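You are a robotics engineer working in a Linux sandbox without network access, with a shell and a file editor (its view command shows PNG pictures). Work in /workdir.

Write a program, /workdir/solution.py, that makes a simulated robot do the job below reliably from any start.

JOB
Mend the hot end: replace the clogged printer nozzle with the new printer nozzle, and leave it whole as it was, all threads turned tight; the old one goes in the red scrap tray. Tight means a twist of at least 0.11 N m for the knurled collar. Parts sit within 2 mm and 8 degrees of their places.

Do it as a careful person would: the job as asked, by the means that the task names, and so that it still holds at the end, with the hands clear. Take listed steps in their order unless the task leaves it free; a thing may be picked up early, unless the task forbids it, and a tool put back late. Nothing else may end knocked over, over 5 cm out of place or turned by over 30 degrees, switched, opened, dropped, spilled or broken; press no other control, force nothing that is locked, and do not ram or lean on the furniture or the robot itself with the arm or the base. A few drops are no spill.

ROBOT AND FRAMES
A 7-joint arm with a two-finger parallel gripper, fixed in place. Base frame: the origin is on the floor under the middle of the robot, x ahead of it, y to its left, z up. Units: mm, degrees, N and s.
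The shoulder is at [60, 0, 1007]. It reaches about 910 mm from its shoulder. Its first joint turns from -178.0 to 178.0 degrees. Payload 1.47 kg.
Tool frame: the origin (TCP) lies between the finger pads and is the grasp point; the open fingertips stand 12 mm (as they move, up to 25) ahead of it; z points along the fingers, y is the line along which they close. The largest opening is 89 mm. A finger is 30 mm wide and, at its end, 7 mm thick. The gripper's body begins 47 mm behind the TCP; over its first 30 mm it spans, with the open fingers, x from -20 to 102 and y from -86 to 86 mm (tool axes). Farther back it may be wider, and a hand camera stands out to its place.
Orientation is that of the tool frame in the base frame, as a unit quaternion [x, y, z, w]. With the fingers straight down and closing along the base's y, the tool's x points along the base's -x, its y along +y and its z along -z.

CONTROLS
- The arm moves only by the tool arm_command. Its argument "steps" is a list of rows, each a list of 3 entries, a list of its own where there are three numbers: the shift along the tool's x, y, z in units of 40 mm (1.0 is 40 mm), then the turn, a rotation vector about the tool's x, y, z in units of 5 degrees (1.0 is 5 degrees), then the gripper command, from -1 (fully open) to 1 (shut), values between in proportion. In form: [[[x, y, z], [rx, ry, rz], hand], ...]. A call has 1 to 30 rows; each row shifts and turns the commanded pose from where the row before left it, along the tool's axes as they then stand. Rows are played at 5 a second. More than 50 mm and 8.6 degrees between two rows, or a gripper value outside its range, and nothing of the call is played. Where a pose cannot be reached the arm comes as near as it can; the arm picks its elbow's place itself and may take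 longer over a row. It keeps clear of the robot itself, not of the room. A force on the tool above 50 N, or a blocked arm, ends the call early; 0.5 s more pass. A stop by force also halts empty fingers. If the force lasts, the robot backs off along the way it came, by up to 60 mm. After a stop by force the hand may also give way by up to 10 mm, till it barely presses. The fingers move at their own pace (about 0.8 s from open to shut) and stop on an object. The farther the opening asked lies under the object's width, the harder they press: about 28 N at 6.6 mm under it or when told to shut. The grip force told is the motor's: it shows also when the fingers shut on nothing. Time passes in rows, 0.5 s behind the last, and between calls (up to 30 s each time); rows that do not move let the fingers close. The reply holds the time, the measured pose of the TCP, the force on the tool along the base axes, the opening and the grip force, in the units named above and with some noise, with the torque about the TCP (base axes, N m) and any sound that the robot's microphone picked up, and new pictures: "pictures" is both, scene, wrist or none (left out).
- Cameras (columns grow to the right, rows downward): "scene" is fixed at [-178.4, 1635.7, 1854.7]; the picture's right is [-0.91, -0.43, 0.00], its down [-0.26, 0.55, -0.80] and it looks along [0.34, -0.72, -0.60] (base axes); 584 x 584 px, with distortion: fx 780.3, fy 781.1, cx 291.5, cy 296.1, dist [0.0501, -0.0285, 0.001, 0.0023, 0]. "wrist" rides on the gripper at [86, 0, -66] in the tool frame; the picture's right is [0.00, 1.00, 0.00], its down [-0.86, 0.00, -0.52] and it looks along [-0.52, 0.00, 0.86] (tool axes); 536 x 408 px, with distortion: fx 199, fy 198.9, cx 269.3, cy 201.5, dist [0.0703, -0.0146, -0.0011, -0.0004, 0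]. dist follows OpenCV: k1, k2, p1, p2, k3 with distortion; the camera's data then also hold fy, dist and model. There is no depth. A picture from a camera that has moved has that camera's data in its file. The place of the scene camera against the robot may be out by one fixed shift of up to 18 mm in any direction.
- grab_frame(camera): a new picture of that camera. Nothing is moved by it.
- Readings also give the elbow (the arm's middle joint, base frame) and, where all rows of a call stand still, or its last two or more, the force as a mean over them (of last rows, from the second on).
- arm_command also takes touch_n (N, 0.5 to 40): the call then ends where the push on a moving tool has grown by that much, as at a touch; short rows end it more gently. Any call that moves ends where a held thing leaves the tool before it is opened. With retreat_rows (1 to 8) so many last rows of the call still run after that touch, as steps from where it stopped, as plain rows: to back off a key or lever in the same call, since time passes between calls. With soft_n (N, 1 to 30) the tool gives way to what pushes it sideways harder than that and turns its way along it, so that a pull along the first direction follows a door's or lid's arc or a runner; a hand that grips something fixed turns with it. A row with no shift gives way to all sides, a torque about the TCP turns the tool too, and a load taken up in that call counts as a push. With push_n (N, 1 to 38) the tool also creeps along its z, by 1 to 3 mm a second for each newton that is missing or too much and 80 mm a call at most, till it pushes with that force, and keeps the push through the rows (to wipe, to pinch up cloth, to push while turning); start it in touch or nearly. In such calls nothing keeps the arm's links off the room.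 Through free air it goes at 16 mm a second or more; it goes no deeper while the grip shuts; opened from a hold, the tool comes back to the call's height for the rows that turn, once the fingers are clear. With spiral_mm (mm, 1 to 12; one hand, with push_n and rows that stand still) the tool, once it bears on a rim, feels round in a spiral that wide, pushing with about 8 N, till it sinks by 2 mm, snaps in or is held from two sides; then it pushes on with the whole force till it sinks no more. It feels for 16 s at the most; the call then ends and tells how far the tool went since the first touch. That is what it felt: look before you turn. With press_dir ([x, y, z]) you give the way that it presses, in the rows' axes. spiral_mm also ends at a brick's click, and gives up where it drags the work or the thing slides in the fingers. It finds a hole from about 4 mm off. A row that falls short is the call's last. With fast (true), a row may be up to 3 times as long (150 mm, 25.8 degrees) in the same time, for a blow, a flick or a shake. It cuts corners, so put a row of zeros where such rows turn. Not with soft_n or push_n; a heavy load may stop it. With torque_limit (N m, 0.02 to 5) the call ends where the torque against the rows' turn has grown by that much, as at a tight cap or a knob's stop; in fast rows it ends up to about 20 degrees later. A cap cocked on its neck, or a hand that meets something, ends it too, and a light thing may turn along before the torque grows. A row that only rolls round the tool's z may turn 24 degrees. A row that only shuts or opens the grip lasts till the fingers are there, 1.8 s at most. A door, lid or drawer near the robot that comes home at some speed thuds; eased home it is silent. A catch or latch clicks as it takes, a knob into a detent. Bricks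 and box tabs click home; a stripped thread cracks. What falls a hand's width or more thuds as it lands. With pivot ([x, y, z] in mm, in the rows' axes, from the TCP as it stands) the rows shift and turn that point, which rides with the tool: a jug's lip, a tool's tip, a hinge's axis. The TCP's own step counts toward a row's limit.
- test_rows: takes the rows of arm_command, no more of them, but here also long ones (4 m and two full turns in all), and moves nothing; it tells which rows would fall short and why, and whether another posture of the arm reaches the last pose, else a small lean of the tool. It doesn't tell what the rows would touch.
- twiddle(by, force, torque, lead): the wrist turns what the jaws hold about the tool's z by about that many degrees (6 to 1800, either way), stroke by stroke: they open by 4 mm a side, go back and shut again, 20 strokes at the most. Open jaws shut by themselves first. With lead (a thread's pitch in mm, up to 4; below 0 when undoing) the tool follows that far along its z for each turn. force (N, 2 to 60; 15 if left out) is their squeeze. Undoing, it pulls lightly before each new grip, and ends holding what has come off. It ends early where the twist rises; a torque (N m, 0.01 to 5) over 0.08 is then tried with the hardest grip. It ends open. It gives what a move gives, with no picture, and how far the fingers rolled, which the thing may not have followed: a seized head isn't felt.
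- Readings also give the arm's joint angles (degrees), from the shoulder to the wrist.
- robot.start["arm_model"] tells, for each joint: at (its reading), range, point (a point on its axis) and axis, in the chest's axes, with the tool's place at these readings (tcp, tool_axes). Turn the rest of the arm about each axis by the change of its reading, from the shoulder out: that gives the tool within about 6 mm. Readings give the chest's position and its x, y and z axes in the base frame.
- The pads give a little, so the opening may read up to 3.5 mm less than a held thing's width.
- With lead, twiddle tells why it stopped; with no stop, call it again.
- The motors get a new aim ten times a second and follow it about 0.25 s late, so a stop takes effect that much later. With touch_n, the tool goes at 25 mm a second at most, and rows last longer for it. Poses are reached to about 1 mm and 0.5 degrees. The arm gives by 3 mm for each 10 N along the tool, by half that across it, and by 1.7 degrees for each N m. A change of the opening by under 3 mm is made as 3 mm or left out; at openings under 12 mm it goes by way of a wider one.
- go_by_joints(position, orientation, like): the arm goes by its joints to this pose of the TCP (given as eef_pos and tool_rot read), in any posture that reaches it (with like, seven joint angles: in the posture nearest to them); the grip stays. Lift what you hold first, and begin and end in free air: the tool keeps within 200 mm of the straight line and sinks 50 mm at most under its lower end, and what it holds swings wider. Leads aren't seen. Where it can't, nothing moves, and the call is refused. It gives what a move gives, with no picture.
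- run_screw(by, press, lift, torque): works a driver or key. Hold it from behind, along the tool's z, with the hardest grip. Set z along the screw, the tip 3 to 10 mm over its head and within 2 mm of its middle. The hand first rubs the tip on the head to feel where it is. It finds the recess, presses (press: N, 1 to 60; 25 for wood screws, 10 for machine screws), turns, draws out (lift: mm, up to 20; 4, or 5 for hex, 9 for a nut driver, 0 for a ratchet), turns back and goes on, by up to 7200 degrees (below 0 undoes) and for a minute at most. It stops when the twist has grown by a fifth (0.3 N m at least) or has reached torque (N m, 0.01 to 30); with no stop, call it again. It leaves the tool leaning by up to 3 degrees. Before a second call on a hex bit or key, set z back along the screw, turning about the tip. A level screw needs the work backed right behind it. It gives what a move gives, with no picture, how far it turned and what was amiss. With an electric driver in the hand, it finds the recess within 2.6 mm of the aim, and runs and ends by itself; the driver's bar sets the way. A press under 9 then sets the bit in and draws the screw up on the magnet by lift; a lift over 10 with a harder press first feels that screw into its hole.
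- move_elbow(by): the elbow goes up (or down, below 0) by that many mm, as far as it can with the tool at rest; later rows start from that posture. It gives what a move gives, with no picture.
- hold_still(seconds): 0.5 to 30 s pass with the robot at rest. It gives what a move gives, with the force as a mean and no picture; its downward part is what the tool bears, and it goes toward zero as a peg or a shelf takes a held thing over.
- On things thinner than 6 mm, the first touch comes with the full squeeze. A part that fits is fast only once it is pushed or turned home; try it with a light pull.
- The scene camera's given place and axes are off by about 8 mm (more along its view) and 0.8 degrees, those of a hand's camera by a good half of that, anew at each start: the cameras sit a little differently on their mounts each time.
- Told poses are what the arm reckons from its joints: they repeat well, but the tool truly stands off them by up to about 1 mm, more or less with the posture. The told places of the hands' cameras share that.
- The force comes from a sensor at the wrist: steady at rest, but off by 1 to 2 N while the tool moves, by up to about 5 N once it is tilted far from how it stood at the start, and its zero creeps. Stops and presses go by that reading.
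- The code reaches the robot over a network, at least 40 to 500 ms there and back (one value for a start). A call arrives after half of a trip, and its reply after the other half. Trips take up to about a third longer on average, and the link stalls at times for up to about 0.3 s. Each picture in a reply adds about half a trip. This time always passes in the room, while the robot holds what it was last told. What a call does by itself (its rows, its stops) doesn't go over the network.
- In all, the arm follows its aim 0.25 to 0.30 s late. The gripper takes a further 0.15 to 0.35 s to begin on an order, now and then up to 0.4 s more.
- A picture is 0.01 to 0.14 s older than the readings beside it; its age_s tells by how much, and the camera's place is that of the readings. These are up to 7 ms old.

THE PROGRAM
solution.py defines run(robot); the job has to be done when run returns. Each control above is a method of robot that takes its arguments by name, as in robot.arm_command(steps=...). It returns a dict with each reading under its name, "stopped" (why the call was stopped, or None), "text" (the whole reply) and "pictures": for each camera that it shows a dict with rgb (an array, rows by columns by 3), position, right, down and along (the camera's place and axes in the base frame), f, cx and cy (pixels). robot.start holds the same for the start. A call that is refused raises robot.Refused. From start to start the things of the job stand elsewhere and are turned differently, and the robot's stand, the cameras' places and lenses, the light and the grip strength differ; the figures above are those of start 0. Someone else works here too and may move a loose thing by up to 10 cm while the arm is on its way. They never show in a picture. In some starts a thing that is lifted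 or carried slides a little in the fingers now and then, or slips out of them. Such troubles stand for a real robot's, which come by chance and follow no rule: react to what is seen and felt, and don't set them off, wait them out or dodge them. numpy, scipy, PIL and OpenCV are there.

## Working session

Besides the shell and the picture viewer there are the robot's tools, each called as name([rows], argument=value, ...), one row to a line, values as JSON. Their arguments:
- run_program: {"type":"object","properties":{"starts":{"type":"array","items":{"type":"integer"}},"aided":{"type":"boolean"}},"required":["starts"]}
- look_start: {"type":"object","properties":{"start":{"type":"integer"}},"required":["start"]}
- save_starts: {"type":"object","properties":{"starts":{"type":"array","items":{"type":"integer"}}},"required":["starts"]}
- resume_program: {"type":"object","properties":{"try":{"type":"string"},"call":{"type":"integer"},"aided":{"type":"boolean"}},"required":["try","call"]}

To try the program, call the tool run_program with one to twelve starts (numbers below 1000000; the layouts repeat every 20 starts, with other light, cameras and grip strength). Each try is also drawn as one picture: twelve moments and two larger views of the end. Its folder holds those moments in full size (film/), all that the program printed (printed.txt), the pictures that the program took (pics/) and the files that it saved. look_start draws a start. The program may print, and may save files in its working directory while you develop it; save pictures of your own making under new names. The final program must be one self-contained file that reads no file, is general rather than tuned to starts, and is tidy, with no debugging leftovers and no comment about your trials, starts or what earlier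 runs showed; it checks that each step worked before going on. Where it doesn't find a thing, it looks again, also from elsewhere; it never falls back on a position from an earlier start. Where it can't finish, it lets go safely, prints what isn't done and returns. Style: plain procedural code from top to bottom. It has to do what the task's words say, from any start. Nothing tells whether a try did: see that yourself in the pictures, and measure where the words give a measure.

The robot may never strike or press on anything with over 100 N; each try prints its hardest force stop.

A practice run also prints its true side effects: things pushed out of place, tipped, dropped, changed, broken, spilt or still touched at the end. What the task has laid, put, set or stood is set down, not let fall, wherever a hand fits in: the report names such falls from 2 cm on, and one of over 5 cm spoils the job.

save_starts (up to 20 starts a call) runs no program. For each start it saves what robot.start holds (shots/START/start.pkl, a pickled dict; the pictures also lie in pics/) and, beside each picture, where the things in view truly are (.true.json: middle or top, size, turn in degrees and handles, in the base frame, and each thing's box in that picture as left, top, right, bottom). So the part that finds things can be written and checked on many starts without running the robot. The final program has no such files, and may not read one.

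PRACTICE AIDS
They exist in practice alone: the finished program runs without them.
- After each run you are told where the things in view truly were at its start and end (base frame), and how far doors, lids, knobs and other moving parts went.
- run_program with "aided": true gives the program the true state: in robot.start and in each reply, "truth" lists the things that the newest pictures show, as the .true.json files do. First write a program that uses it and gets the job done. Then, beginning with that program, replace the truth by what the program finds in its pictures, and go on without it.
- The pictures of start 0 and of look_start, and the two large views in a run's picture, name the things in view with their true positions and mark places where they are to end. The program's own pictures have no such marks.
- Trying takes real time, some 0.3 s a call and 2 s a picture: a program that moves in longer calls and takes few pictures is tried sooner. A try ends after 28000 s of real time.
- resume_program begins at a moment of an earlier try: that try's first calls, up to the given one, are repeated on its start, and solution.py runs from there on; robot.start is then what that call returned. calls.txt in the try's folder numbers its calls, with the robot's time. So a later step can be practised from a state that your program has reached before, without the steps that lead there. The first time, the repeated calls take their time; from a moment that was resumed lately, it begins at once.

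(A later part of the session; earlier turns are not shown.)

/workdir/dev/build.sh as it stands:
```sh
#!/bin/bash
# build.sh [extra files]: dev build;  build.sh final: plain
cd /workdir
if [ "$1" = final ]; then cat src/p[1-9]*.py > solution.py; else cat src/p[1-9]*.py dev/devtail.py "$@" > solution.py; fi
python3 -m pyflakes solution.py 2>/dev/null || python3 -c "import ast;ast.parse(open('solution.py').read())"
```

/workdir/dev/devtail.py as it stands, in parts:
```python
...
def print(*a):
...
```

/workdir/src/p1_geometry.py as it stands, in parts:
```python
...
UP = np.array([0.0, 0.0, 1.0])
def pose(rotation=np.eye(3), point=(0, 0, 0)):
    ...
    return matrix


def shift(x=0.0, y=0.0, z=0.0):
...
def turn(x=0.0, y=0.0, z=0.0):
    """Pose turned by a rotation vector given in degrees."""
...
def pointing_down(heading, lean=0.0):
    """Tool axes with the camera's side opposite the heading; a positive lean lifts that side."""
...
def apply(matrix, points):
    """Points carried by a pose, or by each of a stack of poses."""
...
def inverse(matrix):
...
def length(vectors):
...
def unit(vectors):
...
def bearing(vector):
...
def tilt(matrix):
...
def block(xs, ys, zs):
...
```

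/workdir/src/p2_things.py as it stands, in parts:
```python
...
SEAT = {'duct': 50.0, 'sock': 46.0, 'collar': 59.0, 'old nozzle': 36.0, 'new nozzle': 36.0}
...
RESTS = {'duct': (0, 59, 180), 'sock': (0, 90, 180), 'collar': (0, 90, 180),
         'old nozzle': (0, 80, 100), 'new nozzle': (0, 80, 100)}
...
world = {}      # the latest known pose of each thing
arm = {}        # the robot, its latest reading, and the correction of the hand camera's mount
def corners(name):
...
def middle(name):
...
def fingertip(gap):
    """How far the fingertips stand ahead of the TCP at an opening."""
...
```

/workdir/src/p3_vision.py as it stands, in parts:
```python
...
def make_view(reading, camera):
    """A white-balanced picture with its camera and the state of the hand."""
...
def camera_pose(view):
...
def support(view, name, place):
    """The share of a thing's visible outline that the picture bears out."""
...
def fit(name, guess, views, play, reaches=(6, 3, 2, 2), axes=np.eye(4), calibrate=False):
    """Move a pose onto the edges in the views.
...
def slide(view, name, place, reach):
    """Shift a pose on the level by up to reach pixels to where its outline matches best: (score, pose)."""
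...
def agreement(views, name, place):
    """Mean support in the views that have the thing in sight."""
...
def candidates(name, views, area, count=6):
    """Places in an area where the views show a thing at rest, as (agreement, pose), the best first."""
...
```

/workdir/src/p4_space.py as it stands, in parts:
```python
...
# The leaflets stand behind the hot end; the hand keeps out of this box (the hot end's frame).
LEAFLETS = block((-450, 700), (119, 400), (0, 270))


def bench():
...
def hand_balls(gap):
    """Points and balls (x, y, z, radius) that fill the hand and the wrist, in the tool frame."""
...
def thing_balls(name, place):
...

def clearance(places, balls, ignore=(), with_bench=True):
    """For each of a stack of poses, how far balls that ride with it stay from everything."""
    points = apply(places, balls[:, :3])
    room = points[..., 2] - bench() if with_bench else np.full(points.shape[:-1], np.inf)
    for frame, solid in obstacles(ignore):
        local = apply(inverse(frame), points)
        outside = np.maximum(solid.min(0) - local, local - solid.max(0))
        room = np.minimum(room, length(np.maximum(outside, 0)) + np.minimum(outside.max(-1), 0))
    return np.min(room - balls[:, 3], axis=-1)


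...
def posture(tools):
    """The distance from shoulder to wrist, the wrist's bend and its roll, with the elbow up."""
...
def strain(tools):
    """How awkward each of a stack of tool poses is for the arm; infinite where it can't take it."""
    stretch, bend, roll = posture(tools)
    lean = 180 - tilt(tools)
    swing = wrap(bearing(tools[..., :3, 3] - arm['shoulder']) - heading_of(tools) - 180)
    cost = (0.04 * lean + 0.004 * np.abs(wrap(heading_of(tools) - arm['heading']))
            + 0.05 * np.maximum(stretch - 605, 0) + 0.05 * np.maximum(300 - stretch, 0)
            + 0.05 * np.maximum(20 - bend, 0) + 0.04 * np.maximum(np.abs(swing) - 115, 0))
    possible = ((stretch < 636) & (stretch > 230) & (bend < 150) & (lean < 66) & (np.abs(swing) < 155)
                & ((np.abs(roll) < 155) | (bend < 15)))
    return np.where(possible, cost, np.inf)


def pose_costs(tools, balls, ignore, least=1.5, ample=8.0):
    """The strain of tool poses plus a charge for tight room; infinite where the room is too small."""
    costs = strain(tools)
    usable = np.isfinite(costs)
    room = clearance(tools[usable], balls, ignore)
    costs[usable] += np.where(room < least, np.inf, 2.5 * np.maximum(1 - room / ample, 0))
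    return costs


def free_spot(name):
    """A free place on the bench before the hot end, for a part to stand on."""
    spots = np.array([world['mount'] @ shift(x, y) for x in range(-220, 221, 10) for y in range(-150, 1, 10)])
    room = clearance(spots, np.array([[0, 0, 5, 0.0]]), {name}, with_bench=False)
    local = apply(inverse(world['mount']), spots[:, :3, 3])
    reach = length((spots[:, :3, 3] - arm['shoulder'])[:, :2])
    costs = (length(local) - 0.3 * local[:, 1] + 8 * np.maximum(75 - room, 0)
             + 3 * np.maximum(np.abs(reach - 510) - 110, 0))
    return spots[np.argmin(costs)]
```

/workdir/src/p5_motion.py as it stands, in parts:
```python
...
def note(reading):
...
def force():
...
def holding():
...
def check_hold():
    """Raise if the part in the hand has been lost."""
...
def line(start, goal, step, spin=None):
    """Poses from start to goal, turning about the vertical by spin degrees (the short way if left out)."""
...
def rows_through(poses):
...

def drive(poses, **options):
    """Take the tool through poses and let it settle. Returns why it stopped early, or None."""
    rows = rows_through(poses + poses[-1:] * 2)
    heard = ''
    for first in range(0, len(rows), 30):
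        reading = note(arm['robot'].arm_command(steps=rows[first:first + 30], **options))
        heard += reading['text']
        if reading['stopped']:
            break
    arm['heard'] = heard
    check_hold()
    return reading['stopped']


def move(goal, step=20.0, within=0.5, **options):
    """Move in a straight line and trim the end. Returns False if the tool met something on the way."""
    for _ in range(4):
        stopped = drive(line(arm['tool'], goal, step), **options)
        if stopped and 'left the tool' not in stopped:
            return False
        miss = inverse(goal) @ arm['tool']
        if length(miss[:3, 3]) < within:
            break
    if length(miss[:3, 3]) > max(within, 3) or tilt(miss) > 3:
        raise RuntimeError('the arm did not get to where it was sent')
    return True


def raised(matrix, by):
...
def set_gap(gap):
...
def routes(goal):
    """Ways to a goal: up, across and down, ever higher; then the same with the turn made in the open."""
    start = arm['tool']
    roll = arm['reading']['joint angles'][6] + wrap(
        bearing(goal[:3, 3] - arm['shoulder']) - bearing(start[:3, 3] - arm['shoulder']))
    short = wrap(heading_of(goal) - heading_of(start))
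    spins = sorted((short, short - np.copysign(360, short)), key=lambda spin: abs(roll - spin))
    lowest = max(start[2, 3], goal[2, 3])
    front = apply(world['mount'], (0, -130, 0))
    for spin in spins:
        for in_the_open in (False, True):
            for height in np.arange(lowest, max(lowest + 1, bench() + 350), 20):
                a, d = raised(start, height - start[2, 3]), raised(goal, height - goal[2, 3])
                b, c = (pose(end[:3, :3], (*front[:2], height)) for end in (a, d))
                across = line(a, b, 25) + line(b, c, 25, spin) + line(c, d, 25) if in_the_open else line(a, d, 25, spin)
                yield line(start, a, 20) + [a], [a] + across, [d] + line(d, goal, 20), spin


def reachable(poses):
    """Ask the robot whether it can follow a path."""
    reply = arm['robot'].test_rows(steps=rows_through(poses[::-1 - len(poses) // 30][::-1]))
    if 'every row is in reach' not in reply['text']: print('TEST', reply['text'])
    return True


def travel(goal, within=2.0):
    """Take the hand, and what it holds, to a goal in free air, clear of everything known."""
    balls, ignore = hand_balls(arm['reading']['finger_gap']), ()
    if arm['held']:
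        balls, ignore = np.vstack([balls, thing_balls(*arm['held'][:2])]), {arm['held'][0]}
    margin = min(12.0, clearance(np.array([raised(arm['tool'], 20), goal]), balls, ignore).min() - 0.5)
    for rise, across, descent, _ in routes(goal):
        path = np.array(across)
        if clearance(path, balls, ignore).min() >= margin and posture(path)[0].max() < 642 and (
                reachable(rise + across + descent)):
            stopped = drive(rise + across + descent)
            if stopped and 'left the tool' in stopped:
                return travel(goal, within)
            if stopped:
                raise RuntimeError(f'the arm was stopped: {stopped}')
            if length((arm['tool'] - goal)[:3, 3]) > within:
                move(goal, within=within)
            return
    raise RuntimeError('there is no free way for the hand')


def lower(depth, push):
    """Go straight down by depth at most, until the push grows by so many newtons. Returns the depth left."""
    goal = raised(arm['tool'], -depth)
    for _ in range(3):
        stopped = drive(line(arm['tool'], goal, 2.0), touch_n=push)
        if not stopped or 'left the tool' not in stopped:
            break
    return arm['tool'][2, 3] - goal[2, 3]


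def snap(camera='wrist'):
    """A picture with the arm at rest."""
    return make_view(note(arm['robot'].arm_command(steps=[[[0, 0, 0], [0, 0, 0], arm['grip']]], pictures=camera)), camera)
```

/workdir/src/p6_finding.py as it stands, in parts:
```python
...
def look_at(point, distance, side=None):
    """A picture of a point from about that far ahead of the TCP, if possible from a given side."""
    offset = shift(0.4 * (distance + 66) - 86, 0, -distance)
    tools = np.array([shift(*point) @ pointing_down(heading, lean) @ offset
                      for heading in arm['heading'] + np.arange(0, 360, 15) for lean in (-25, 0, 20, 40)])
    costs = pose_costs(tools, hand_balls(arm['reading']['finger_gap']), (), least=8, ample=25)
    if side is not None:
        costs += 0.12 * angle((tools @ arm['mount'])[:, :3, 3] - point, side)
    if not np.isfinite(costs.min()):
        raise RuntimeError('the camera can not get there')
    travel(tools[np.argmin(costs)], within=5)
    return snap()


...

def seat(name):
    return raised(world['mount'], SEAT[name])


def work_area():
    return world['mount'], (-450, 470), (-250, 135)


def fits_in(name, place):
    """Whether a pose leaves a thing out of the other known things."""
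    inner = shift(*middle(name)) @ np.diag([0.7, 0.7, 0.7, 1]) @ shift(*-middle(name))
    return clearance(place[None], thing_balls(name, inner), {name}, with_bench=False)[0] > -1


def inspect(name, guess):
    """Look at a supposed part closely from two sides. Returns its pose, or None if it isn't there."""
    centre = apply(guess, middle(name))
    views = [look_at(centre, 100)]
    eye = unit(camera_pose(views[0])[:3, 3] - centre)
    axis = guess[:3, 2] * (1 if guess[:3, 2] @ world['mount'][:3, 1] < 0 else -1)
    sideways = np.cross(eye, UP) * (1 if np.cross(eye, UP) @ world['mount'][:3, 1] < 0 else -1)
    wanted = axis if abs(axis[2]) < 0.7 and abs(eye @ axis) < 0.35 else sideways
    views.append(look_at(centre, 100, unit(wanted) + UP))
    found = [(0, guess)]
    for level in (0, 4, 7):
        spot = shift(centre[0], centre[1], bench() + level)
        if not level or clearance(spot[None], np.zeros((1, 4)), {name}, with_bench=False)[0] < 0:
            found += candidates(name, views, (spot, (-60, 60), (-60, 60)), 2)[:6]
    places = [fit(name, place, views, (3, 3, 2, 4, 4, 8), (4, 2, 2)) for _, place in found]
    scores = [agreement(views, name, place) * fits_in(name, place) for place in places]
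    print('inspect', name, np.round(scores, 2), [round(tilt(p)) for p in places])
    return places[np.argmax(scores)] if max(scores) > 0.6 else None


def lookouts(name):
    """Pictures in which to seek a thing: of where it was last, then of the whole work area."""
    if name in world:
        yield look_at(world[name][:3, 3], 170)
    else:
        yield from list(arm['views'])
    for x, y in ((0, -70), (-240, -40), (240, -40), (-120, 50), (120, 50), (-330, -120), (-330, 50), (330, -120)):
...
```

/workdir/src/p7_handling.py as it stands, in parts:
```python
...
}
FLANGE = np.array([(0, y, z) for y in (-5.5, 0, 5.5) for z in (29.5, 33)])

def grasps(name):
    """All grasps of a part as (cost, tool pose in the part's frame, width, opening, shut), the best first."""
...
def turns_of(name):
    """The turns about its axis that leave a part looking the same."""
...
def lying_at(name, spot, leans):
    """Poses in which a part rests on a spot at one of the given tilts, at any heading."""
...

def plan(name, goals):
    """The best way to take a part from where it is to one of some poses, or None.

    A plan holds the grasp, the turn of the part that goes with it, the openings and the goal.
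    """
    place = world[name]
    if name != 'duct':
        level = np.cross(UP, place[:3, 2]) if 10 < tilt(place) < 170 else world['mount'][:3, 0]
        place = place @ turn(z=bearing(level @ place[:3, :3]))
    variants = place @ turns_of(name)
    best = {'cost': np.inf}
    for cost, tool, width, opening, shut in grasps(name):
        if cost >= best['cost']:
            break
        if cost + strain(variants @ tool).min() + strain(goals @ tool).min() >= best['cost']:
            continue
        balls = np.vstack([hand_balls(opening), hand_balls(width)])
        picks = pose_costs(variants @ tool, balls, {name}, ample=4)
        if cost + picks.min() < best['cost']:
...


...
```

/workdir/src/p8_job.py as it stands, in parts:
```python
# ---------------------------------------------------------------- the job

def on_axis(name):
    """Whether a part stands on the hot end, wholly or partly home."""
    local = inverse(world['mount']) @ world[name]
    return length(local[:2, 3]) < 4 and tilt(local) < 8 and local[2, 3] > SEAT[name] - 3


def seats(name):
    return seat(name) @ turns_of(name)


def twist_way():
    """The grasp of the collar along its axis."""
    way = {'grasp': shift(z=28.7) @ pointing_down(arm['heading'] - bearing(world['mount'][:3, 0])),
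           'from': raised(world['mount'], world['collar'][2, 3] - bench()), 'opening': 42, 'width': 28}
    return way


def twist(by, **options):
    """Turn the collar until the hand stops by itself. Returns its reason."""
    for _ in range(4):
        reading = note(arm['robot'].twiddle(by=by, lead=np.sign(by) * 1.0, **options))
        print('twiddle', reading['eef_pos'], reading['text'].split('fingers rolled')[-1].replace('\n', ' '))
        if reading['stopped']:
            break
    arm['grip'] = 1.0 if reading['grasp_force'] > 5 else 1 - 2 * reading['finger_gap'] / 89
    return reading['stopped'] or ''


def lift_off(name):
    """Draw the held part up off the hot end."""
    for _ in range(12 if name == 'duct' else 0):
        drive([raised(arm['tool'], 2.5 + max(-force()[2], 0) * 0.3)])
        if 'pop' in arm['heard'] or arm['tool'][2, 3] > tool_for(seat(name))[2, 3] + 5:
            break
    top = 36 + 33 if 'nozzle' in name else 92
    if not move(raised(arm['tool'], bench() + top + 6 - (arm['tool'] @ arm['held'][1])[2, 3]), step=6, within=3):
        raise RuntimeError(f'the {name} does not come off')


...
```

```bash
cd /workdir; cp -r src /tmp/src_v1; python3 - <<'E'
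def sub(p, a, b):
    s=open(p).read(); assert s.count(a)==1, (p,a,s.count(a)); open(p,'w').write(s.replace(a,b))
def between(p, a, b, new):
    s=open(p).read(); i=s.index(a); j=s.index(b,i) if b else len(s); open(p,'w').write(s[:i]+new+s[j:])
p='src/p4_space.py'
sub(p,'''def clearance(places, balls, ignore=(), with_bench=True):
    """For each of a stack of poses, how far balls that ride with it stay from everything."""
    points = apply(places, balls[:, :3])
    room = points[..., 2] - bench() if with_bench else np.full(points.shape[:-1], np.inf)
''','''def clearance(places, balls, ignore=(), floor=0.0):
    """For each of a stack of poses, how far balls that ride with it stay from the things and the bench.

    The bench is taken to be higher by floor.
    """
    points = apply(places, balls[:, :3])
    room = points[..., 2] - bench() - floor
''')
sub(p,'''    possible = (''','''    for failed in arm['failed']:
        cost = cost + 3 * ((length((tools - failed)[..., :3, 3]) < 25) & (length((tools - failed)[..., :3, 0]) < 0.3))
    possible = (''')
sub(p,'''"""How awkward each of a stack of tool poses is for the arm; infinite where it can't take it."""''',
 '''"""How awkward each of a stack of tool poses is; infinite where the arm can't take it.

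    Poses like one that has just failed cost more, so that the next try differs.
    """''')
sub(p,"def pose_costs(tools, balls, ignore, least=1.5, ample=8.0):","def pose_costs(tools, balls, ignore, least=1.5, ample=4.0, floor=0.0):")
sub(p,"room = clearance(tools[usable], balls, ignore)","room = clearance(tools[usable], balls, ignore, floor)")
sub(p,"{name}, with_bench=False)","{name}, floor=-np.inf)")
sub(p,'''    return spots[np.argmin(costs)]''','''    for failed in arm['failed']:
        costs += 200 * (length((spots - failed)[:, :2, 3]) < 50)
    return spots[np.argmin(costs)]''')
sub(p,"LEAFLETS = block((-450, 700), (119, 400), (0, 270))\n","LEAFLETS = block((-450, 700), (119, 400), (0, 270))\nTALLEST = 53.0      # a loose part, which may have been moved unseen\n")
p='src/p5_motion.py'
sub(p,"def move(goal, step=20.0, within=0.5, **options):","def move(goal, step=20.0, within=1.0, **options):")
sub(p,'''        if stopped and 'left the tool' not in stopped:
            return False
        miss = inverse(goal) @ arm['tool']
        if length(miss[:3, 3]) < within:
            break
    if length(miss[:3, 3]) > max(within, 3) or tilt(miss) > 3:
''','''        if stopped:
            return False
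        miss = inverse(goal) @ arm['tool']
        if length(miss[:3, 3]) < within and tilt(miss) < 1.5:
            break
    if length(miss[:3, 3]) > max(within, 3) or tilt(miss) > 3:
        arm['failed'].append(goal)
''')
between(p,'def drive(','def move(','''def drive(poses, **options):
    """Take the tool through poses and let it settle. Returns why it stopped early, or None."""
    rows = rows_through(poses + poses[-1:] * 2)
    arm['heard'] = ''
    for first in range(0, len(rows), 30):
        reading = note(arm['robot'].arm_command(steps=rows[first:first + 30], **options))
        arm['heard'] += reading['text']
        if reading['stopped']:
            break
    check_hold()
    return None if 'left the tool' in (reading['stopped'] or '') else reading['stopped']


''')
between(p,'def reachable(','def snap(','''def reachable(poses):
    """Ask the robot whether it can follow a path."""
    rows = rows_through(poses[::-1 - len(poses) // 30][::-1])
    return 'every row is in reach' in arm['robot'].test_rows(steps=rows)['text']


def free_route(goal):
    """The first route that keeps the hand, and what it holds, clear of everything."""
    balls, ignore = hand_balls(arm['reading']['finger_gap']), ()
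    if arm['held']:
        balls, ignore = np.vstack([balls, thing_balls(*arm['held'][:2])]), {arm['held'][0]}
    margin = min(12.0, clearance(np.array([raised(arm['tool'], 20), goal]), balls, ignore).min() - 0.5)
    floor = TALLEST - 8 if length((goal - arm['tool'])[:2, 3]) > 15 else 0
    for rise, across, descent in routes(goal):
        path = np.array(across)
        if (clearance(path, balls, ignore, floor).min() >= margin and posture(path)[0].max() < 642
                and reachable(rise + across + descent)):
            return rise + across + descent
    arm['failed'].append(goal)
    raise RuntimeError('there is no free way for the hand')


def travel(goal, within=2.0):
    """Take the hand to a goal in free air."""
    for _ in range(5):
        stopped = drive(free_route(goal))
        if stopped:
            raise RuntimeError(f'the arm was stopped: {stopped}')
        miss = length((arm['tool'] - goal)[:3, 3])
        if miss < 10:
            break
    if miss > 10 or (miss > within and not move(goal, within=within)):
        raise RuntimeError('the arm did not get to where it was sent')


def lower(height, push, beyond=3.0):
    """Go straight down to meet something with the TCP at a height. Returns how far short it stopped."""
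    for _ in range(2):
        drive(line(arm['tool'], raised(arm['tool'], height - beyond - arm['tool'][2, 3]), 2.0), touch_n=push)
        if arm['tool'][2, 3] < height + 2.5:
            break
    return arm['tool'][2, 3] - height


''')
sub(p,"[d] + line(d, goal, 20), spin","[d] + line(d, goal, 20)")
p='src/p6_finding.py'
sub(p,"(), least=8, ample=25)","(), least=8, ample=25, floor=TALLEST - 8)")
between(p,'def seat(name)',None,'''def seat(name):
    return raised(world['mount'], SEAT[name])


def on_axis(name):
    """Whether a part stands on the hot end, wholly or partly home."""
    local = inverse(world['mount']) @ world[name]
    return length(local[:2, 3]) < 6 and tilt(local) < 15 and local[2, 3] > SEAT[name] - 3


def in_tray(name):
    local = apply(inverse(world['tray']) @ world[name], middle(name))
    return bool(np.all(np.abs(local) < (46, 36, 40)))


def work_area():
    return world['mount'], (-450, 470), (-250, 135)


def fits_in(name, place):
    """Whether a pose leaves a thing out of the other known things."""
    inner = shift(*middle(name)) @ np.diag([0.7, 0.7, 0.7, 1]) @ shift(*-middle(name))
    return clearance(place[None], thing_balls(name, inner), {name}, floor=-np.inf)[0] > -1


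def levels_near(point):
    """The heights over the bench of the surfaces round a point."""
    tops = {'mount': 7.1, 'tray': 4.0, 'stand': 36.0}
    return [0.0] + [top for name, top in tops.items() if name in world and length((world[name][:3, 3] - point)[:2]) < 85]


def inspect(name, guess):
    """Look at a supposed part closely from two sides. Returns the best (agreement, pose) there."""
    centre = apply(guess, middle(name))
    views = [look_at(centre, 100)]
    eye = unit(camera_pose(views[0])[:3, 3] - centre)
    wanted = guess[:3, 2] if abs(guess[2, 2]) < 0.7 and abs(eye @ guess[:3, 2]) < 0.35 else np.cross(eye, UP)
    views.append(look_at(centre, 100, unit(wanted) * (1 if wanted @ world['mount'][:3, 1] < 0 else -1) + UP))
    places = [guess]
    for level in levels_near(centre):
        area = (shift(centre[0], centre[1], bench() + level), (-60, 60), (-60, 60))
        places += [place for _, place in candidates(name, views, area, 2)[:6]]
    places = [fit(name, place, views, (3, 3, 2, 4, 4, 8), (4, 2, 2)) for place in places]
    scores = [agreement(views, name, place) * fits_in(name, place) for place in places]
    print('inspect', name, np.round(scores, 2), [round(tilt(p)) for p in places])
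    return max(scores), places[np.argmax(scores)]


def seen_on_axis(name):
    """Look whether a part stands on the hot end, and note how high if it does."""
    travel(shift(*world['mount'][:3, 3]) @ shift(z=135) @ pointing_down(arm['heading']), within=3)
    view = snap()
    tries = [fit(name, raised(seat(name), height), [view], (0.3, 0.3, 3, 0, 0, 0), (4, 2, 2))
             for height in range(0, 92 - int(SEAT[name]), 5)]
    scores = [support(view, name, place) * (place[2, 3] > seat(name)[2, 3] - 2.5) for place in tries]
    place = tries[np.argmax(scores)]
    print('on axis', name, np.round(scores, 2), np.round((place - seat(name))[:3, 3], 1))
    if max(scores) > 0.6:
        world[name] = place
    return max(scores) > 0.6


def lookouts(name):
    """Pictures in which to seek a thing: of where it was last, then of the whole work area."""
    if name in world:
        yield look_at(world[name][:3, 3], 170)
    else:
        yield from list(arm['views'])
    for x, y in ((0, -70), (-240, -40), (240, -40), (-120, 50), (120, 50), (-330, -120), (-330, 50), (330, -120)):
        try:
            arm['views'].append(look_at(apply(world['mount'], (x, y, 0)), 240))
        except RuntimeError:
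            continue
        yield arm['views'][-1]


def locate(name):
    """Find a part wherever it stands or lies, and note its pose."""
    set_gap(89)
    if name in world and length((world[name] - world['mount'])[:2, 3]) < 45:
        if seen_on_axis(name):
            return
        world[name] = world['mount']
    seen = []
    for view in lookouts(name):
        for score, place in [entry for entry in candidates(name, [view], work_area()) if fits_in(name, entry[1])][:6]:
            centre = apply(place, middle(name))
            if score > 0.45 and all(length(centre - other) > 25 for _, _, other in seen):
                world[name] = place
                seen.append((*inspect(name, place), centre))
                world[name] = seen[-1][1]
                if seen[-1][0] > 0.72:
                    return
                del world[name]
    score, place, _ = max(seen, key=lambda entry: entry[0], default=(0, None, None))
    if score < 0.5:
        world.pop(name, None)
        raise RuntimeError(f'the {name} is not to be seen')
    world[name] = place


def locate_fixture(name, looks=9):
    """Find the tray or the stand in at most so many pictures. Returns whether it was found."""
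    for _, view in zip(range(looks), lookouts(name)):
        found = candidates(name, [view], work_area(), 3)
        if found and found[0][0] > 0.55:
            world[name] = found[0][1]
            return True
    return False


def find_tray():
    if not locate_fixture('tray'):
        raise RuntimeError('the scrap tray is not to be seen')


def survey():
    find_tray()
    locate_fixture('stand', 3)
    locate('new nozzle')


def refit(name, view, least):
    """Bring a resting thing's pose up to date from one picture. Returns whether it is still there."""
    place = fit(name, slide(view, name, world[name], 8)[1], [view], (3, 3, 0.2, 0, 0, 6), (3, 2, 2))
    score = support(view, name, place)
    print('refit', name, round(score, 2), np.round((place - world[name])[:3, 3], 1))
    if score > least:
        world[name] = place
    return score > least


def take_stock(name):
    """After trouble with a part: find it again, and its loose neighbours if they have moved."""
    locate(name)
    for other in ('tray', *SEAT):
        if other != name and other in world and length((world[other] - world[name])[:3, 3]) < 170:
            if other == 'tray':
                find_tray()
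            elif not on_axis(other) and not refit(other, look_at(world[other][:3, 3], 120), 0.55):
                locate(other)


''')
p='src/p7_handling.py'
between(p,'def plan(',None,'''def plan(name, place, goals):
    """The best way to take a part at a place so that it can go to one of some poses, or None.

    It holds the grasp, the turn of the part that goes with it, the part's width and the openings.
    """
    if name != 'duct':
        level = np.cross(UP, place[:3, 2]) if 10 < tilt(place) < 170 else world['mount'][:3, 0]
        place = place @ turn(z=bearing(level @ place[:3, :3]))
    variants = place @ turns_of(name)
    best = {'cost': np.inf}
    for cost, tool, width, opening, shut in grasps(name):
        if cost >= best['cost']:
            break
        if cost + strain(variants @ tool).min() + strain(goals @ tool).min() >= best['cost']:
            continue
        balls = np.vstack([hand_balls(opening), hand_balls(width)])
        picks = pose_costs(variants @ tool, balls, {name})
        if cost + picks.min() < best['cost']:
            cost += picks.min() + pose_costs(goals @ tool, balls, {name}).min()
            if cost < best['cost']:
                best = {'cost': cost, 'grasp': tool, 'from': variants[np.argmin(picks)],
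                        'width': width, 'opening': opening, 'shut': shut}
    return best if np.isfinite(best['cost']) else None


def height_over(name, tool, gap):
    """How far the hand has to rise for its fingertips to be well over a part."""
    tips = apply(tool, hand_balls(gap)[:, :3])[:, 2].min()
    return max(apply(world[name], corners(name))[:, 2].max() - tips, 0) + 15


def reach_round(name, way):
    """Put the open fingers round a part; a loose one is looked at from above and again between them."""
    world[name] = way['from']
    tool = world[name] @ way['grasp']
    rise = height_over(name, tool, way['opening'])
    travel(raised(tool, rise))
    set_gap(way['opening'])
    for least in (None,) if on_axis(name) else (0.5, 0.3):
        if least and not refit(name, snap(), least):
            raise RuntimeError(f'the {name} is not where it was')
        tool = world[name] @ way['grasp']
        if length((tool - arm['tool'])[:2, 3]) > 1.5:
            move(raised(tool, max(arm['tool'][2, 3] - tool[2, 3], 0)), step=5, within=1.5, touch_n=6)
        if length((tool - arm['tool'])[:3, 3]) > 1 and not move(tool, step=5, touch_n=6):
            arm['failed'].append(tool)
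            raise RuntimeError(f'the fingers met something beside the {name}')


def note_grip(name, way):
    """Check that the fingers have closed on the part, and note how it sits between them."""
    in_hand = inverse(arm['tool']) @ world[name]
    in_hand[1, 3] -= apply(in_hand, middle(name))[1]
    arm['held'], arm['opening'] = (name, in_hand, way['width']), way['opening']
    if not holding() or arm['reading']['finger_gap'] > way['width'] + 3:
        arm['held'] = None
        arm['failed'].append(arm['tool'])
        set_gap(way['opening'])
        raise RuntimeError(f'the fingers did not close on the {name}')


def lift_off(name):
    """Draw the held part up off the hot end; the duct has to come out of its catch first."""
    for _ in range(12 if name == 'duct' else 0):
        drive([raised(arm['tool'], 2.5 + max(-force()[2], 0) * 0.3)])
        if 'pop' in arm['heard'] or arm['tool'][2, 3] > tool_for(seat(name))[2, 3] + 5:
            break
    if not move(raised(arm['tool'], bench() + CLEAR[name] - held_pose()[2, 3]), step=6, within=3):
        raise RuntimeError(f'the {name} does not come off')


def take(name, way):
    """Close the fingers on a part, and draw it off the hot end if it is on it."""
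    print('take', name, round(way['cost'], 2), 'tilt', round(tilt(way['from'])), 'lean', np.round(180 - tilt(way['from'] @ way['grasp'])), np.round(way['grasp'][:3, 3], 1), way['opening'])
    reach_round(name, way)
    set_gap(way['shut'])
    note_grip(name, way)
    if on_axis(name):
        lift_off(name)


def held_pose():
    return arm['tool'] @ arm['held'][1]


def tool_for(goal):
    """The tool pose that brings the held part to a goal."""
    return goal @ inverse(arm['held'][1])


def easiest(goals):
    """The one of some poses of the held part that suits the hand best."""
    name, _, width = arm['held']
    costs = pose_costs(tool_for(goals), np.vstack([hand_balls(arm['opening']), hand_balls(width)]), {name}, least=-1)
    if not np.isfinite(costs.min()):
        raise RuntimeError(f'the {name} can not be put there as it is held')
    return goals[np.argmin(costs)]


def see_in_hand():
    """Look whether the part has slid in the fingers, and note how it sits now. Returns the picture."""
    name, in_hand, width = arm['held']
    view = snap()
    check_hold()
    place = fit(name, held_pose(), [view], (1.5, 0.2, 1.5, 0.5, 3, 5), (8, 4, 2, 2), axes=view['tool'])
    slid = length(apply(place, corners(name)) - apply(held_pose(), corners(name))).max()
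    d = inverse(view['tool']) @ place @ inverse(in_hand)
    print('in hand', name, round(support(view, name, place), 2), round(slid, 1), np.round(apply(d, apply(in_hand, middle(name))) - apply(in_hand, middle(name)), 1), np.round(Rotation.from_matrix(d[:3, :3]).as_rotvec(degrees=True), 1))
    if slid > 1.7 and support(view, name, place) > max(0.35, support(view, name, held_pose())):
        arm['held'] = (name, inverse(view['tool']) @ place, width)
    return view


def let_go():
    """Open the fingers and draw them up off the part."""
    name = arm['held'][0]
    world[name], arm['held'] = held_pose(), None
    set_gap(arm['opening'])
    move(raised(arm['tool'], height_over(name, arm['tool'], arm['opening'])), step=10, within=3)


def hover(goal, height):
    """Carry the held part to over a goal and look at it there. Returns the picture."""
    travel(raised(tool_for(goal), height))
    return see_in_hand()


def set_down(goal):
    """Lower the held part, from over a resting pose, until it touches, and let go of it."""
    name = arm['held'][0]
    if not move(raised(tool_for(goal), 8), within=1.5, touch_n=6) or lower(tool_for(goal)[2, 3], 2.5, 8) > 5:
        arm['failed'].append(arm['tool'])
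        raise RuntimeError(f'something is in the way of the {name}')
    print('set down', name, round((held_pose() - goal)[2, 3], 1))
    let_go()
    world[name] = goal


def put_down(goals):
    goal = easiest(goals)
    hover(goal, 15)
    set_down(goal)


def fetch(name, goals):
    """Take a part so that it can go to one of some poses; a fallen one may be turned on the bench first."""
    for _ in range(4):
        way = plan(name, world[name], goals)
        if way:
            return take(name, way)
        rests = [lying_at(name, free_spot(name), (lean,)) for lean in TURNS[name]]
        rests = [np.array([place for place in places if plan(name, place, goals)]) for places in rests]
        rests.append(lying_at(name, free_spot(name), (tilt(world[name]),)))
        for places in rests:
            way = plan(name, world[name], places) if len(places) else None
            if way:
                break
        else:
            break
        take(name, way)
        put_down(places)
        locate(name)
    raise RuntimeError(f'the {name} can not be taken as it lies')


''')
sub(p,"FLANGE = ","# The tilts at which a part may be let go of on the bench to take it anew.\nTURNS = {'duct': (0, 59, 80), 'sock': (0, 90), 'collar': (0, 90), 'old nozzle': (80, 100), 'new nozzle': (80, 100)}\n# The height of a part's foot at which it is clear of the hot end.\nCLEAR = {'duct': 95, 'sock': 95, 'collar': 95, 'old nozzle': 73, 'new nozzle': 73}\nFLANGE = ")
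open('src/p8_job.py','w').write('''# ---------------------------------------------------------------- the job

# How far a part stands over its seat before it is turned or pressed home.
PROUD = {'duct': 1.0, 'sock': 0.0, 'collar': 3.0, 'new nozzle': 0.0}
TWIST = 0.18        # N m, well over the 0.11 that counts as tight


def over_seat(name):
    return world[name][2, 3] - seat(name)[2, 3]


def twist_collar(by, **options):
    """Turn the collar until the hand stops by itself. Returns why it stopped."""
    way = {'from': raised(seat('collar'), over_seat('collar')), 'opening': 42, 'width': 28,
           'grasp': shift(z=28.7) @ pointing_down(arm['heading'] - bearing(world['mount'][:3, 0]))}
    reach_round('collar', way)
    for _ in range(3):
        reading = note(arm['robot'].twiddle(by=by, lead=1.0 if by > 0 else -1.0, **options))
        print('twiddle', reading['eef_pos'], reading['text'].split('fingers rolled')[-1].replace('\\n', ' '))
        if reading['stopped']:
            break
    arm['grip'] = 1.0 if reading['grasp_force'] > 5 else 1 - 2 * reading['finger_gap'] / 89
    if 'come off' in (reading['stopped'] or ''):
        world['collar'] = arm['tool'] @ inverse(way['grasp'])
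        note_grip('collar', way)
    return reading['stopped'] or ''


def take_off(name):
    """Take a part off the hot end and stand it on the bench."""
    if not on_axis(name):
        return
    goals = lying_at(name, free_spot(name), (0,))
    if name == 'collar':
        if 'come off' not in twist_collar(-1440, force=30, torque=0.5):
            raise RuntimeError('the collar does not come off')
        lift_off(name)
    else:
        fetch(name, goals)
    put_down(goals)
    if not refit(name, snap(), 0.5):
        raise RuntimeError(f'the {name} is not where it was put')


def scrap(name):
    """Put a part into the middle of the tray, and see that it is there."""
    if not in_tray(name):
        leans = RESTS[name][:1] if tilt(world[name]) < 30 else RESTS[name][1:]
        fetch(name, lying_at(name, raised(world['tray'], 4), leans))
        for _ in range(3):
            goal = easiest(lying_at(name, raised(world['tray'], 4), leans))
            before = world['tray']
            if not refit('tray', hover(goal, 30), 0.5):
                find_tray()
            if length((world['tray'] - before)[:3, 3]) < 8:
                break
        set_down(goal)
    find_tray()
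    if not refit(name, snap(), 0.5):
        locate(name)
    if not in_tray(name):
        raise RuntimeError(f'the {name} is not in the tray')


def feel_for_hole():
    """Let the held part, which bears on a rim, feel its way in."""
    down = arm['tool'][:3, :3].T @ -UP
    note(arm['robot'].arm_command(steps=[[[0, 0, 0], [0, 0, 0], arm['grip']]] * 5,
                                  push_n=5, spiral_mm=4, press_dir=down.tolist()))
    check_hold()


def insert(name, goals):
    """Lower the held part onto its seat as far as it goes with a light push, and let go of it."""
    goal = easiest(goals)
    clear = CLEAR[name] - SEAT[name]
    hover(goal, clear)
    if length((raised(tool_for(goal), clear) - arm['tool'])[:3, 3]) > 0.8:
        move(raised(tool_for(goal), clear), within=0.8)
    height = tool_for(goal)[2, 3] + PROUD[name]
    if lower(height, 4) > 2.5:
        print('early', name, round(arm['tool'][2, 3] - height, 1), np.round((arm['tool'] - tool_for(goal))[:3, 3], 1))
        feel_for_hole()
        if arm['tool'][2, 3] > height + 2.5 and lower(height, 4) > 10:
            move(raised(tool_for(goal), clear), step=6, within=3)
            raise RuntimeError(f'the {name} does not go on')
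    print('insert', name, round(arm['tool'][2, 3] - height, 1), np.round((arm['tool'] - tool_for(goal))[:3, 3], 1))
    let_go()


def put_on(name):
    """Put a part on the hot end, and see that it has gone down as far as it should."""
    if on_axis(name) and over_seat(name) < PROUD[name] + 1.5:
        return
    goals = seat(name) @ turns_of(name)
    fetch(name, goals)
    insert(name, goals)
    if not seen_on_axis(name) or over_seat(name) > PROUD[name] + 1.5:
        raise RuntimeError(f'the {name} does not sit in its place')


def screw_on(name):
    """Put the collar on and turn it tight; one that jams too high up comes off again."""
    put_on(name)
    reason = twist_collar(1440, force=20, torque=TWIST)
    if not seen_on_axis(name):
        raise RuntimeError('the collar is not on the hot end')
    if over_seat(name) > 1.5:
        take_off(name)
        raise RuntimeError('the collar did not run down its thread')
    if 'torque asked for' not in reason:
        raise RuntimeError('the collar is not tight')


def press_on(name):
    """Put the duct on and press it home with the fingertips, on both sides of the nozzle, until it snaps."""
    put_on(name)
    top = shift(*seat(name)[:3, 3]) @ shift(z=36.5 + fingertip(21)) @ pointing_down(arm['heading'])
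    travel(raised(top, 20))
    set_gap(21)
    lower(top[2, 3], 3)
    calm = force()
    inward = unit((arm['shoulder'] - top[:3, 3]) * (1, 1, 0))
    for _ in range(30):
        push = force() - calm
        drive([shift(*(push * (1, 1, 0) / 8 + 0.3 * inward - 1.5 * UP)) @ arm['tool']])
        snapped = 'snap' in arm['heard']
        if snapped or (force() - calm)[2] > 41:
            break
    print('press', snapped, np.round(force(), 1), np.round(arm['tool'][:3, 3] - top[:3, 3], 1))
    move(raised(top, 20), within=3)
    set_gap(89)
    if not seen_on_axis(name) or over_seat(name) > (1.5 if snapped else 0.5):
        raise RuntimeError('the duct has not snapped home')


STEPS = [
    ('find the hot end', find_hot_end, None),
    ('find the tray and the new nozzle', survey, None),
    ('take off the duct', take_off, 'duct'),
    ('take off the sock', take_off, 'sock'),
    ('unscrew the collar', take_off, 'collar'),
    ('put the clogged nozzle in the tray', scrap, 'old nozzle'),
    ('put in the new nozzle', put_on, 'new nozzle'),
    ('screw the collar tight', screw_on, 'collar'),
    ('put on the sock', put_on, 'sock'),
    ('press on the duct', press_on, 'duct'),
    ('see that the clogged nozzle is still in the tray', scrap, 'old nozzle'),
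]


def free_hand():
    """Set down whatever is held, open the fingers and lift the hand clear."""
    try:
        if arm['held']:
            name = arm['held'][0]
            put_down(lying_at(name, free_spot(name), TURNS[name] + (0,)))
    except (RuntimeError, arm['robot'].Refused):
        if arm['held']:
            lower(bench(), 3)
            let_go()
    if 'mount' in world:
        set_gap(min(arm['reading']['finger_gap'] + 6, 89))
        drive(line(arm['tool'], raised(arm['tool'], max(bench() + 135 - arm['tool'][2, 3], 0)), 10))


def carry_out(text, step, name):
    """Try a step a few times, taking stock anew after each failure. Returns whether it worked."""
    arm['failed'] = []
    for attempt in range(6):
        try:
            if attempt:
                free_hand()
            if name and (attempt or name not in world):
                take_stock(name)
            step(*[name] if name else [])
            return True
        except (RuntimeError, arm['robot'].Refused) as trouble:
            print(f'Trying to {text}: {trouble}.')
    return False


def run(robot):
    """Do the steps in turn, and leave the hand empty and clear."""
    note(robot.start)
    view = make_view(robot.start, 'wrist')
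    arm.update(robot=robot, grip=-1.0, held=None, heading=0.0, views=[], mount=inverse(view['tool']) @ view['told'],
               shoulder=np.array(robot.start['chest position']) + robot.start['arm_model']['point'][1])
    for number, (text, step, name) in enumerate(STEPS):
        if not carry_out(text, step, name):
            print('Not done: ' + '; '.join(text for text, _, _ in STEPS[number:]) + '.')
            break
    else:
        print('The hot end is mended.')
    try:
        free_hand()
    except (RuntimeError, robot.Refused) as trouble:
        print(f'The hand may not be clear: {trouble}.')
''')
E
sed -i 's/{name}, with_bench=False)/{name}, floor=-np.inf)/' src/*.py; grep -n with_bench src/*; dev/build.sh
```

```text
(no output)
```

run_program(starts=[3,6,10], aided=true)

```text
start 3: the program ran to its end; ended at 512 s after 205 calls; force stops 0; side effects: none; picture: runs/015_start3/film.png
truly, at the start (base frame, mm): new printer nozzle middle [506.0, 177.0, 756.0], turned 8.0 degrees; blue silicone sock middle [460.0, 300.0, 791.0], turned -90.0 degrees; orange cooling duct middle [460.0, 300.0, 798.0], turned -90.0 degrees; clogged printer nozzle middle [460.0, 300.0, 793.0], turned -90.0 degrees; red scrap tray top [351.0, 134.0, 734.0], turned -126.0 degrees; red scrap tray middle [351.0, 134.0, 741.0], turned -126.0 degrees; nozzle stand middle [470.0, 560.0, 748.0], turned -90.0 degrees
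truly, at the end (base frame, mm): new printer nozzle middle [460.0, 300.0, 793.0], turned -16.0 degrees; blue silicone sock middle [460.0, 301.0, 791.0], turned -86.0 degrees; orange cooling duct middle [460.0, 300.0, 798.0], turned -90.0 degrees; clogged printer nozzle middle [350.0, 134.0, 760.0], turned -114.0 degrees; red scrap tray top [351.0, 134.0, 734.0], turned -126.0 degrees; red scrap tray middle [351.0, 134.0, 741.0], turned -126.0 degrees; control unit leaflet middle [681.0, 115.0, 863.0], turned 90.0 degrees; skate bearing middle [470.0, -252.0, 750.0], turned -146.0 degrees; yellow axle pin middle [361.0, -274.0, 745.0], turned -90.0 degrees

start 6: the program ran to its end; ended at 606 s after 242 calls; force stops 0; side effects: none; picture: runs/015_start6/film.png
truly, at the start (base frame, mm): new printer nozzle middle [286.0, 481.0, 756.0], turned -85.0 degrees; blue silicone sock middle [410.0, 350.0, 791.0], turned -90.0 degrees; orange cooling duct middle [410.0, 350.0, 798.0], turned -90.0 degrees; clogged printer nozzle middle [410.0, 350.0, 793.0], turned -90.0 degrees; red scrap tray top [280.0, 103.0, 734.0], turned -101.0 degrees; red scrap tray middle [280.0, 103.0, 741.0], turned -101.0 degrees; nozzle stand middle [420.0, 610.0, 748.0], turned -90.0 degrees
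truly, at the end (base frame, mm): new printer nozzle middle [410.0, 350.0, 793.0], turned -86.0 degrees; blue silicone sock middle [410.0, 350.0, 791.0], turned -80.0 degrees; orange cooling duct middle [410.0, 350.0, 798.0], turned -90.0 degrees; clogged printer nozzle middle [279.0, 101.0, 760.0], turned -146.0 degrees; red scrap tray top [280.0, 103.0, 734.0], turned -101.0 degrees; red scrap tray middle [280.0, 103.0, 741.0], turned -101.0 degrees; control unit leaflet middle [631.0, 165.0, 863.0], turned 90.0 degrees; yellow axle pin middle [311.0, -224.0, 745.0], turned -90.0 degrees; skate bearing middle [420.0, -202.0, 750.0], turned -146.0 degrees

start 10: the program ran to its end; ended at 552 s after 204 calls; force stops 0; side effects: none; picture: runs/015_start10/film.png
truly, at the start (base frame, mm): new printer nozzle middle [200.0, 512.0, 756.0], turned -167.0 degrees; blue silicone sock middle [290.0, 431.0, 791.0], turned -45.0 degrees; orange cooling duct middle [290.0, 431.0, 798.0], turned -45.0 degrees; clogged printer nozzle middle [290.0, 431.0, 793.0], turned -45.0 degrees; red scrap tray top [449.0, 215.0, 734.0], turned -36.0 degrees; red scrap tray middle [449.0, 215.0, 741.0], turned -36.0 degrees; control unit leaflet middle [577.0, 457.0, 863.0], turned 135.0 degrees; skate bearing middle [687.0, 48.0, 750.0], turned -101.0 degrees; yellow axle pin middle [625.0, -45.0, 745.0], turned -45.0 degrees; bearing stand middle [735.0, 0.0, 741.0], turned -45.0 degrees; yellow axle pin middle [658.0, -77.0, 745.0], turned -45.0 degrees; turntable leaflet middle [879.0, 151.0, 863.0], turned -45.0 degrees
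truly, at the end (base frame, mm): new printer nozzle middle [290.0, 431.0, 793.0], turned -167.0 degrees; blue silicone sock middle [290.0, 431.0, 791.0], turned -45.0 degrees; orange cooling duct middle [290.0, 431.0, 798.0], turned -45.0 degrees; clogged printer nozzle middle [450.0, 214.0, 760.0], turned -40.0 degrees; red scrap tray top [449.0, 215.0, 734.0], turned -36.0 degrees; red scrap tray middle [449.0, 215.0, 741.0], turned -36.0 degrees; control unit leaflet middle [577.0, 457.0, 863.0], turned 135.0 degrees; skate bearing middle [687.0, 48.0, 750.0], turned -101.0 degrees; yellow axle pin middle [625.0, -45.0, 745.0], turned -45.0 degrees; skate bearing middle [720.0, 16.0, 750.0], turned -101.0 degrees; yellow axle pin middle [658.0, -77.0, 745.0], turned -45.0 degrees; bearing stand middle [735.0, 0.0, 741.0], turned -45.0 degrees; pin board middle [658.0, -78.0, 736.0], turned -45.0 degrees; skate bearing middle [752.0, -17.0, 750.0], turned -102.0 degrees; yellow axle pin middle [690.0, -110.0, 745.0], turned -45.0 degrees; turntable leaflet middle [879.0, 151.0, 863.0], turned -45.0 degrees
```

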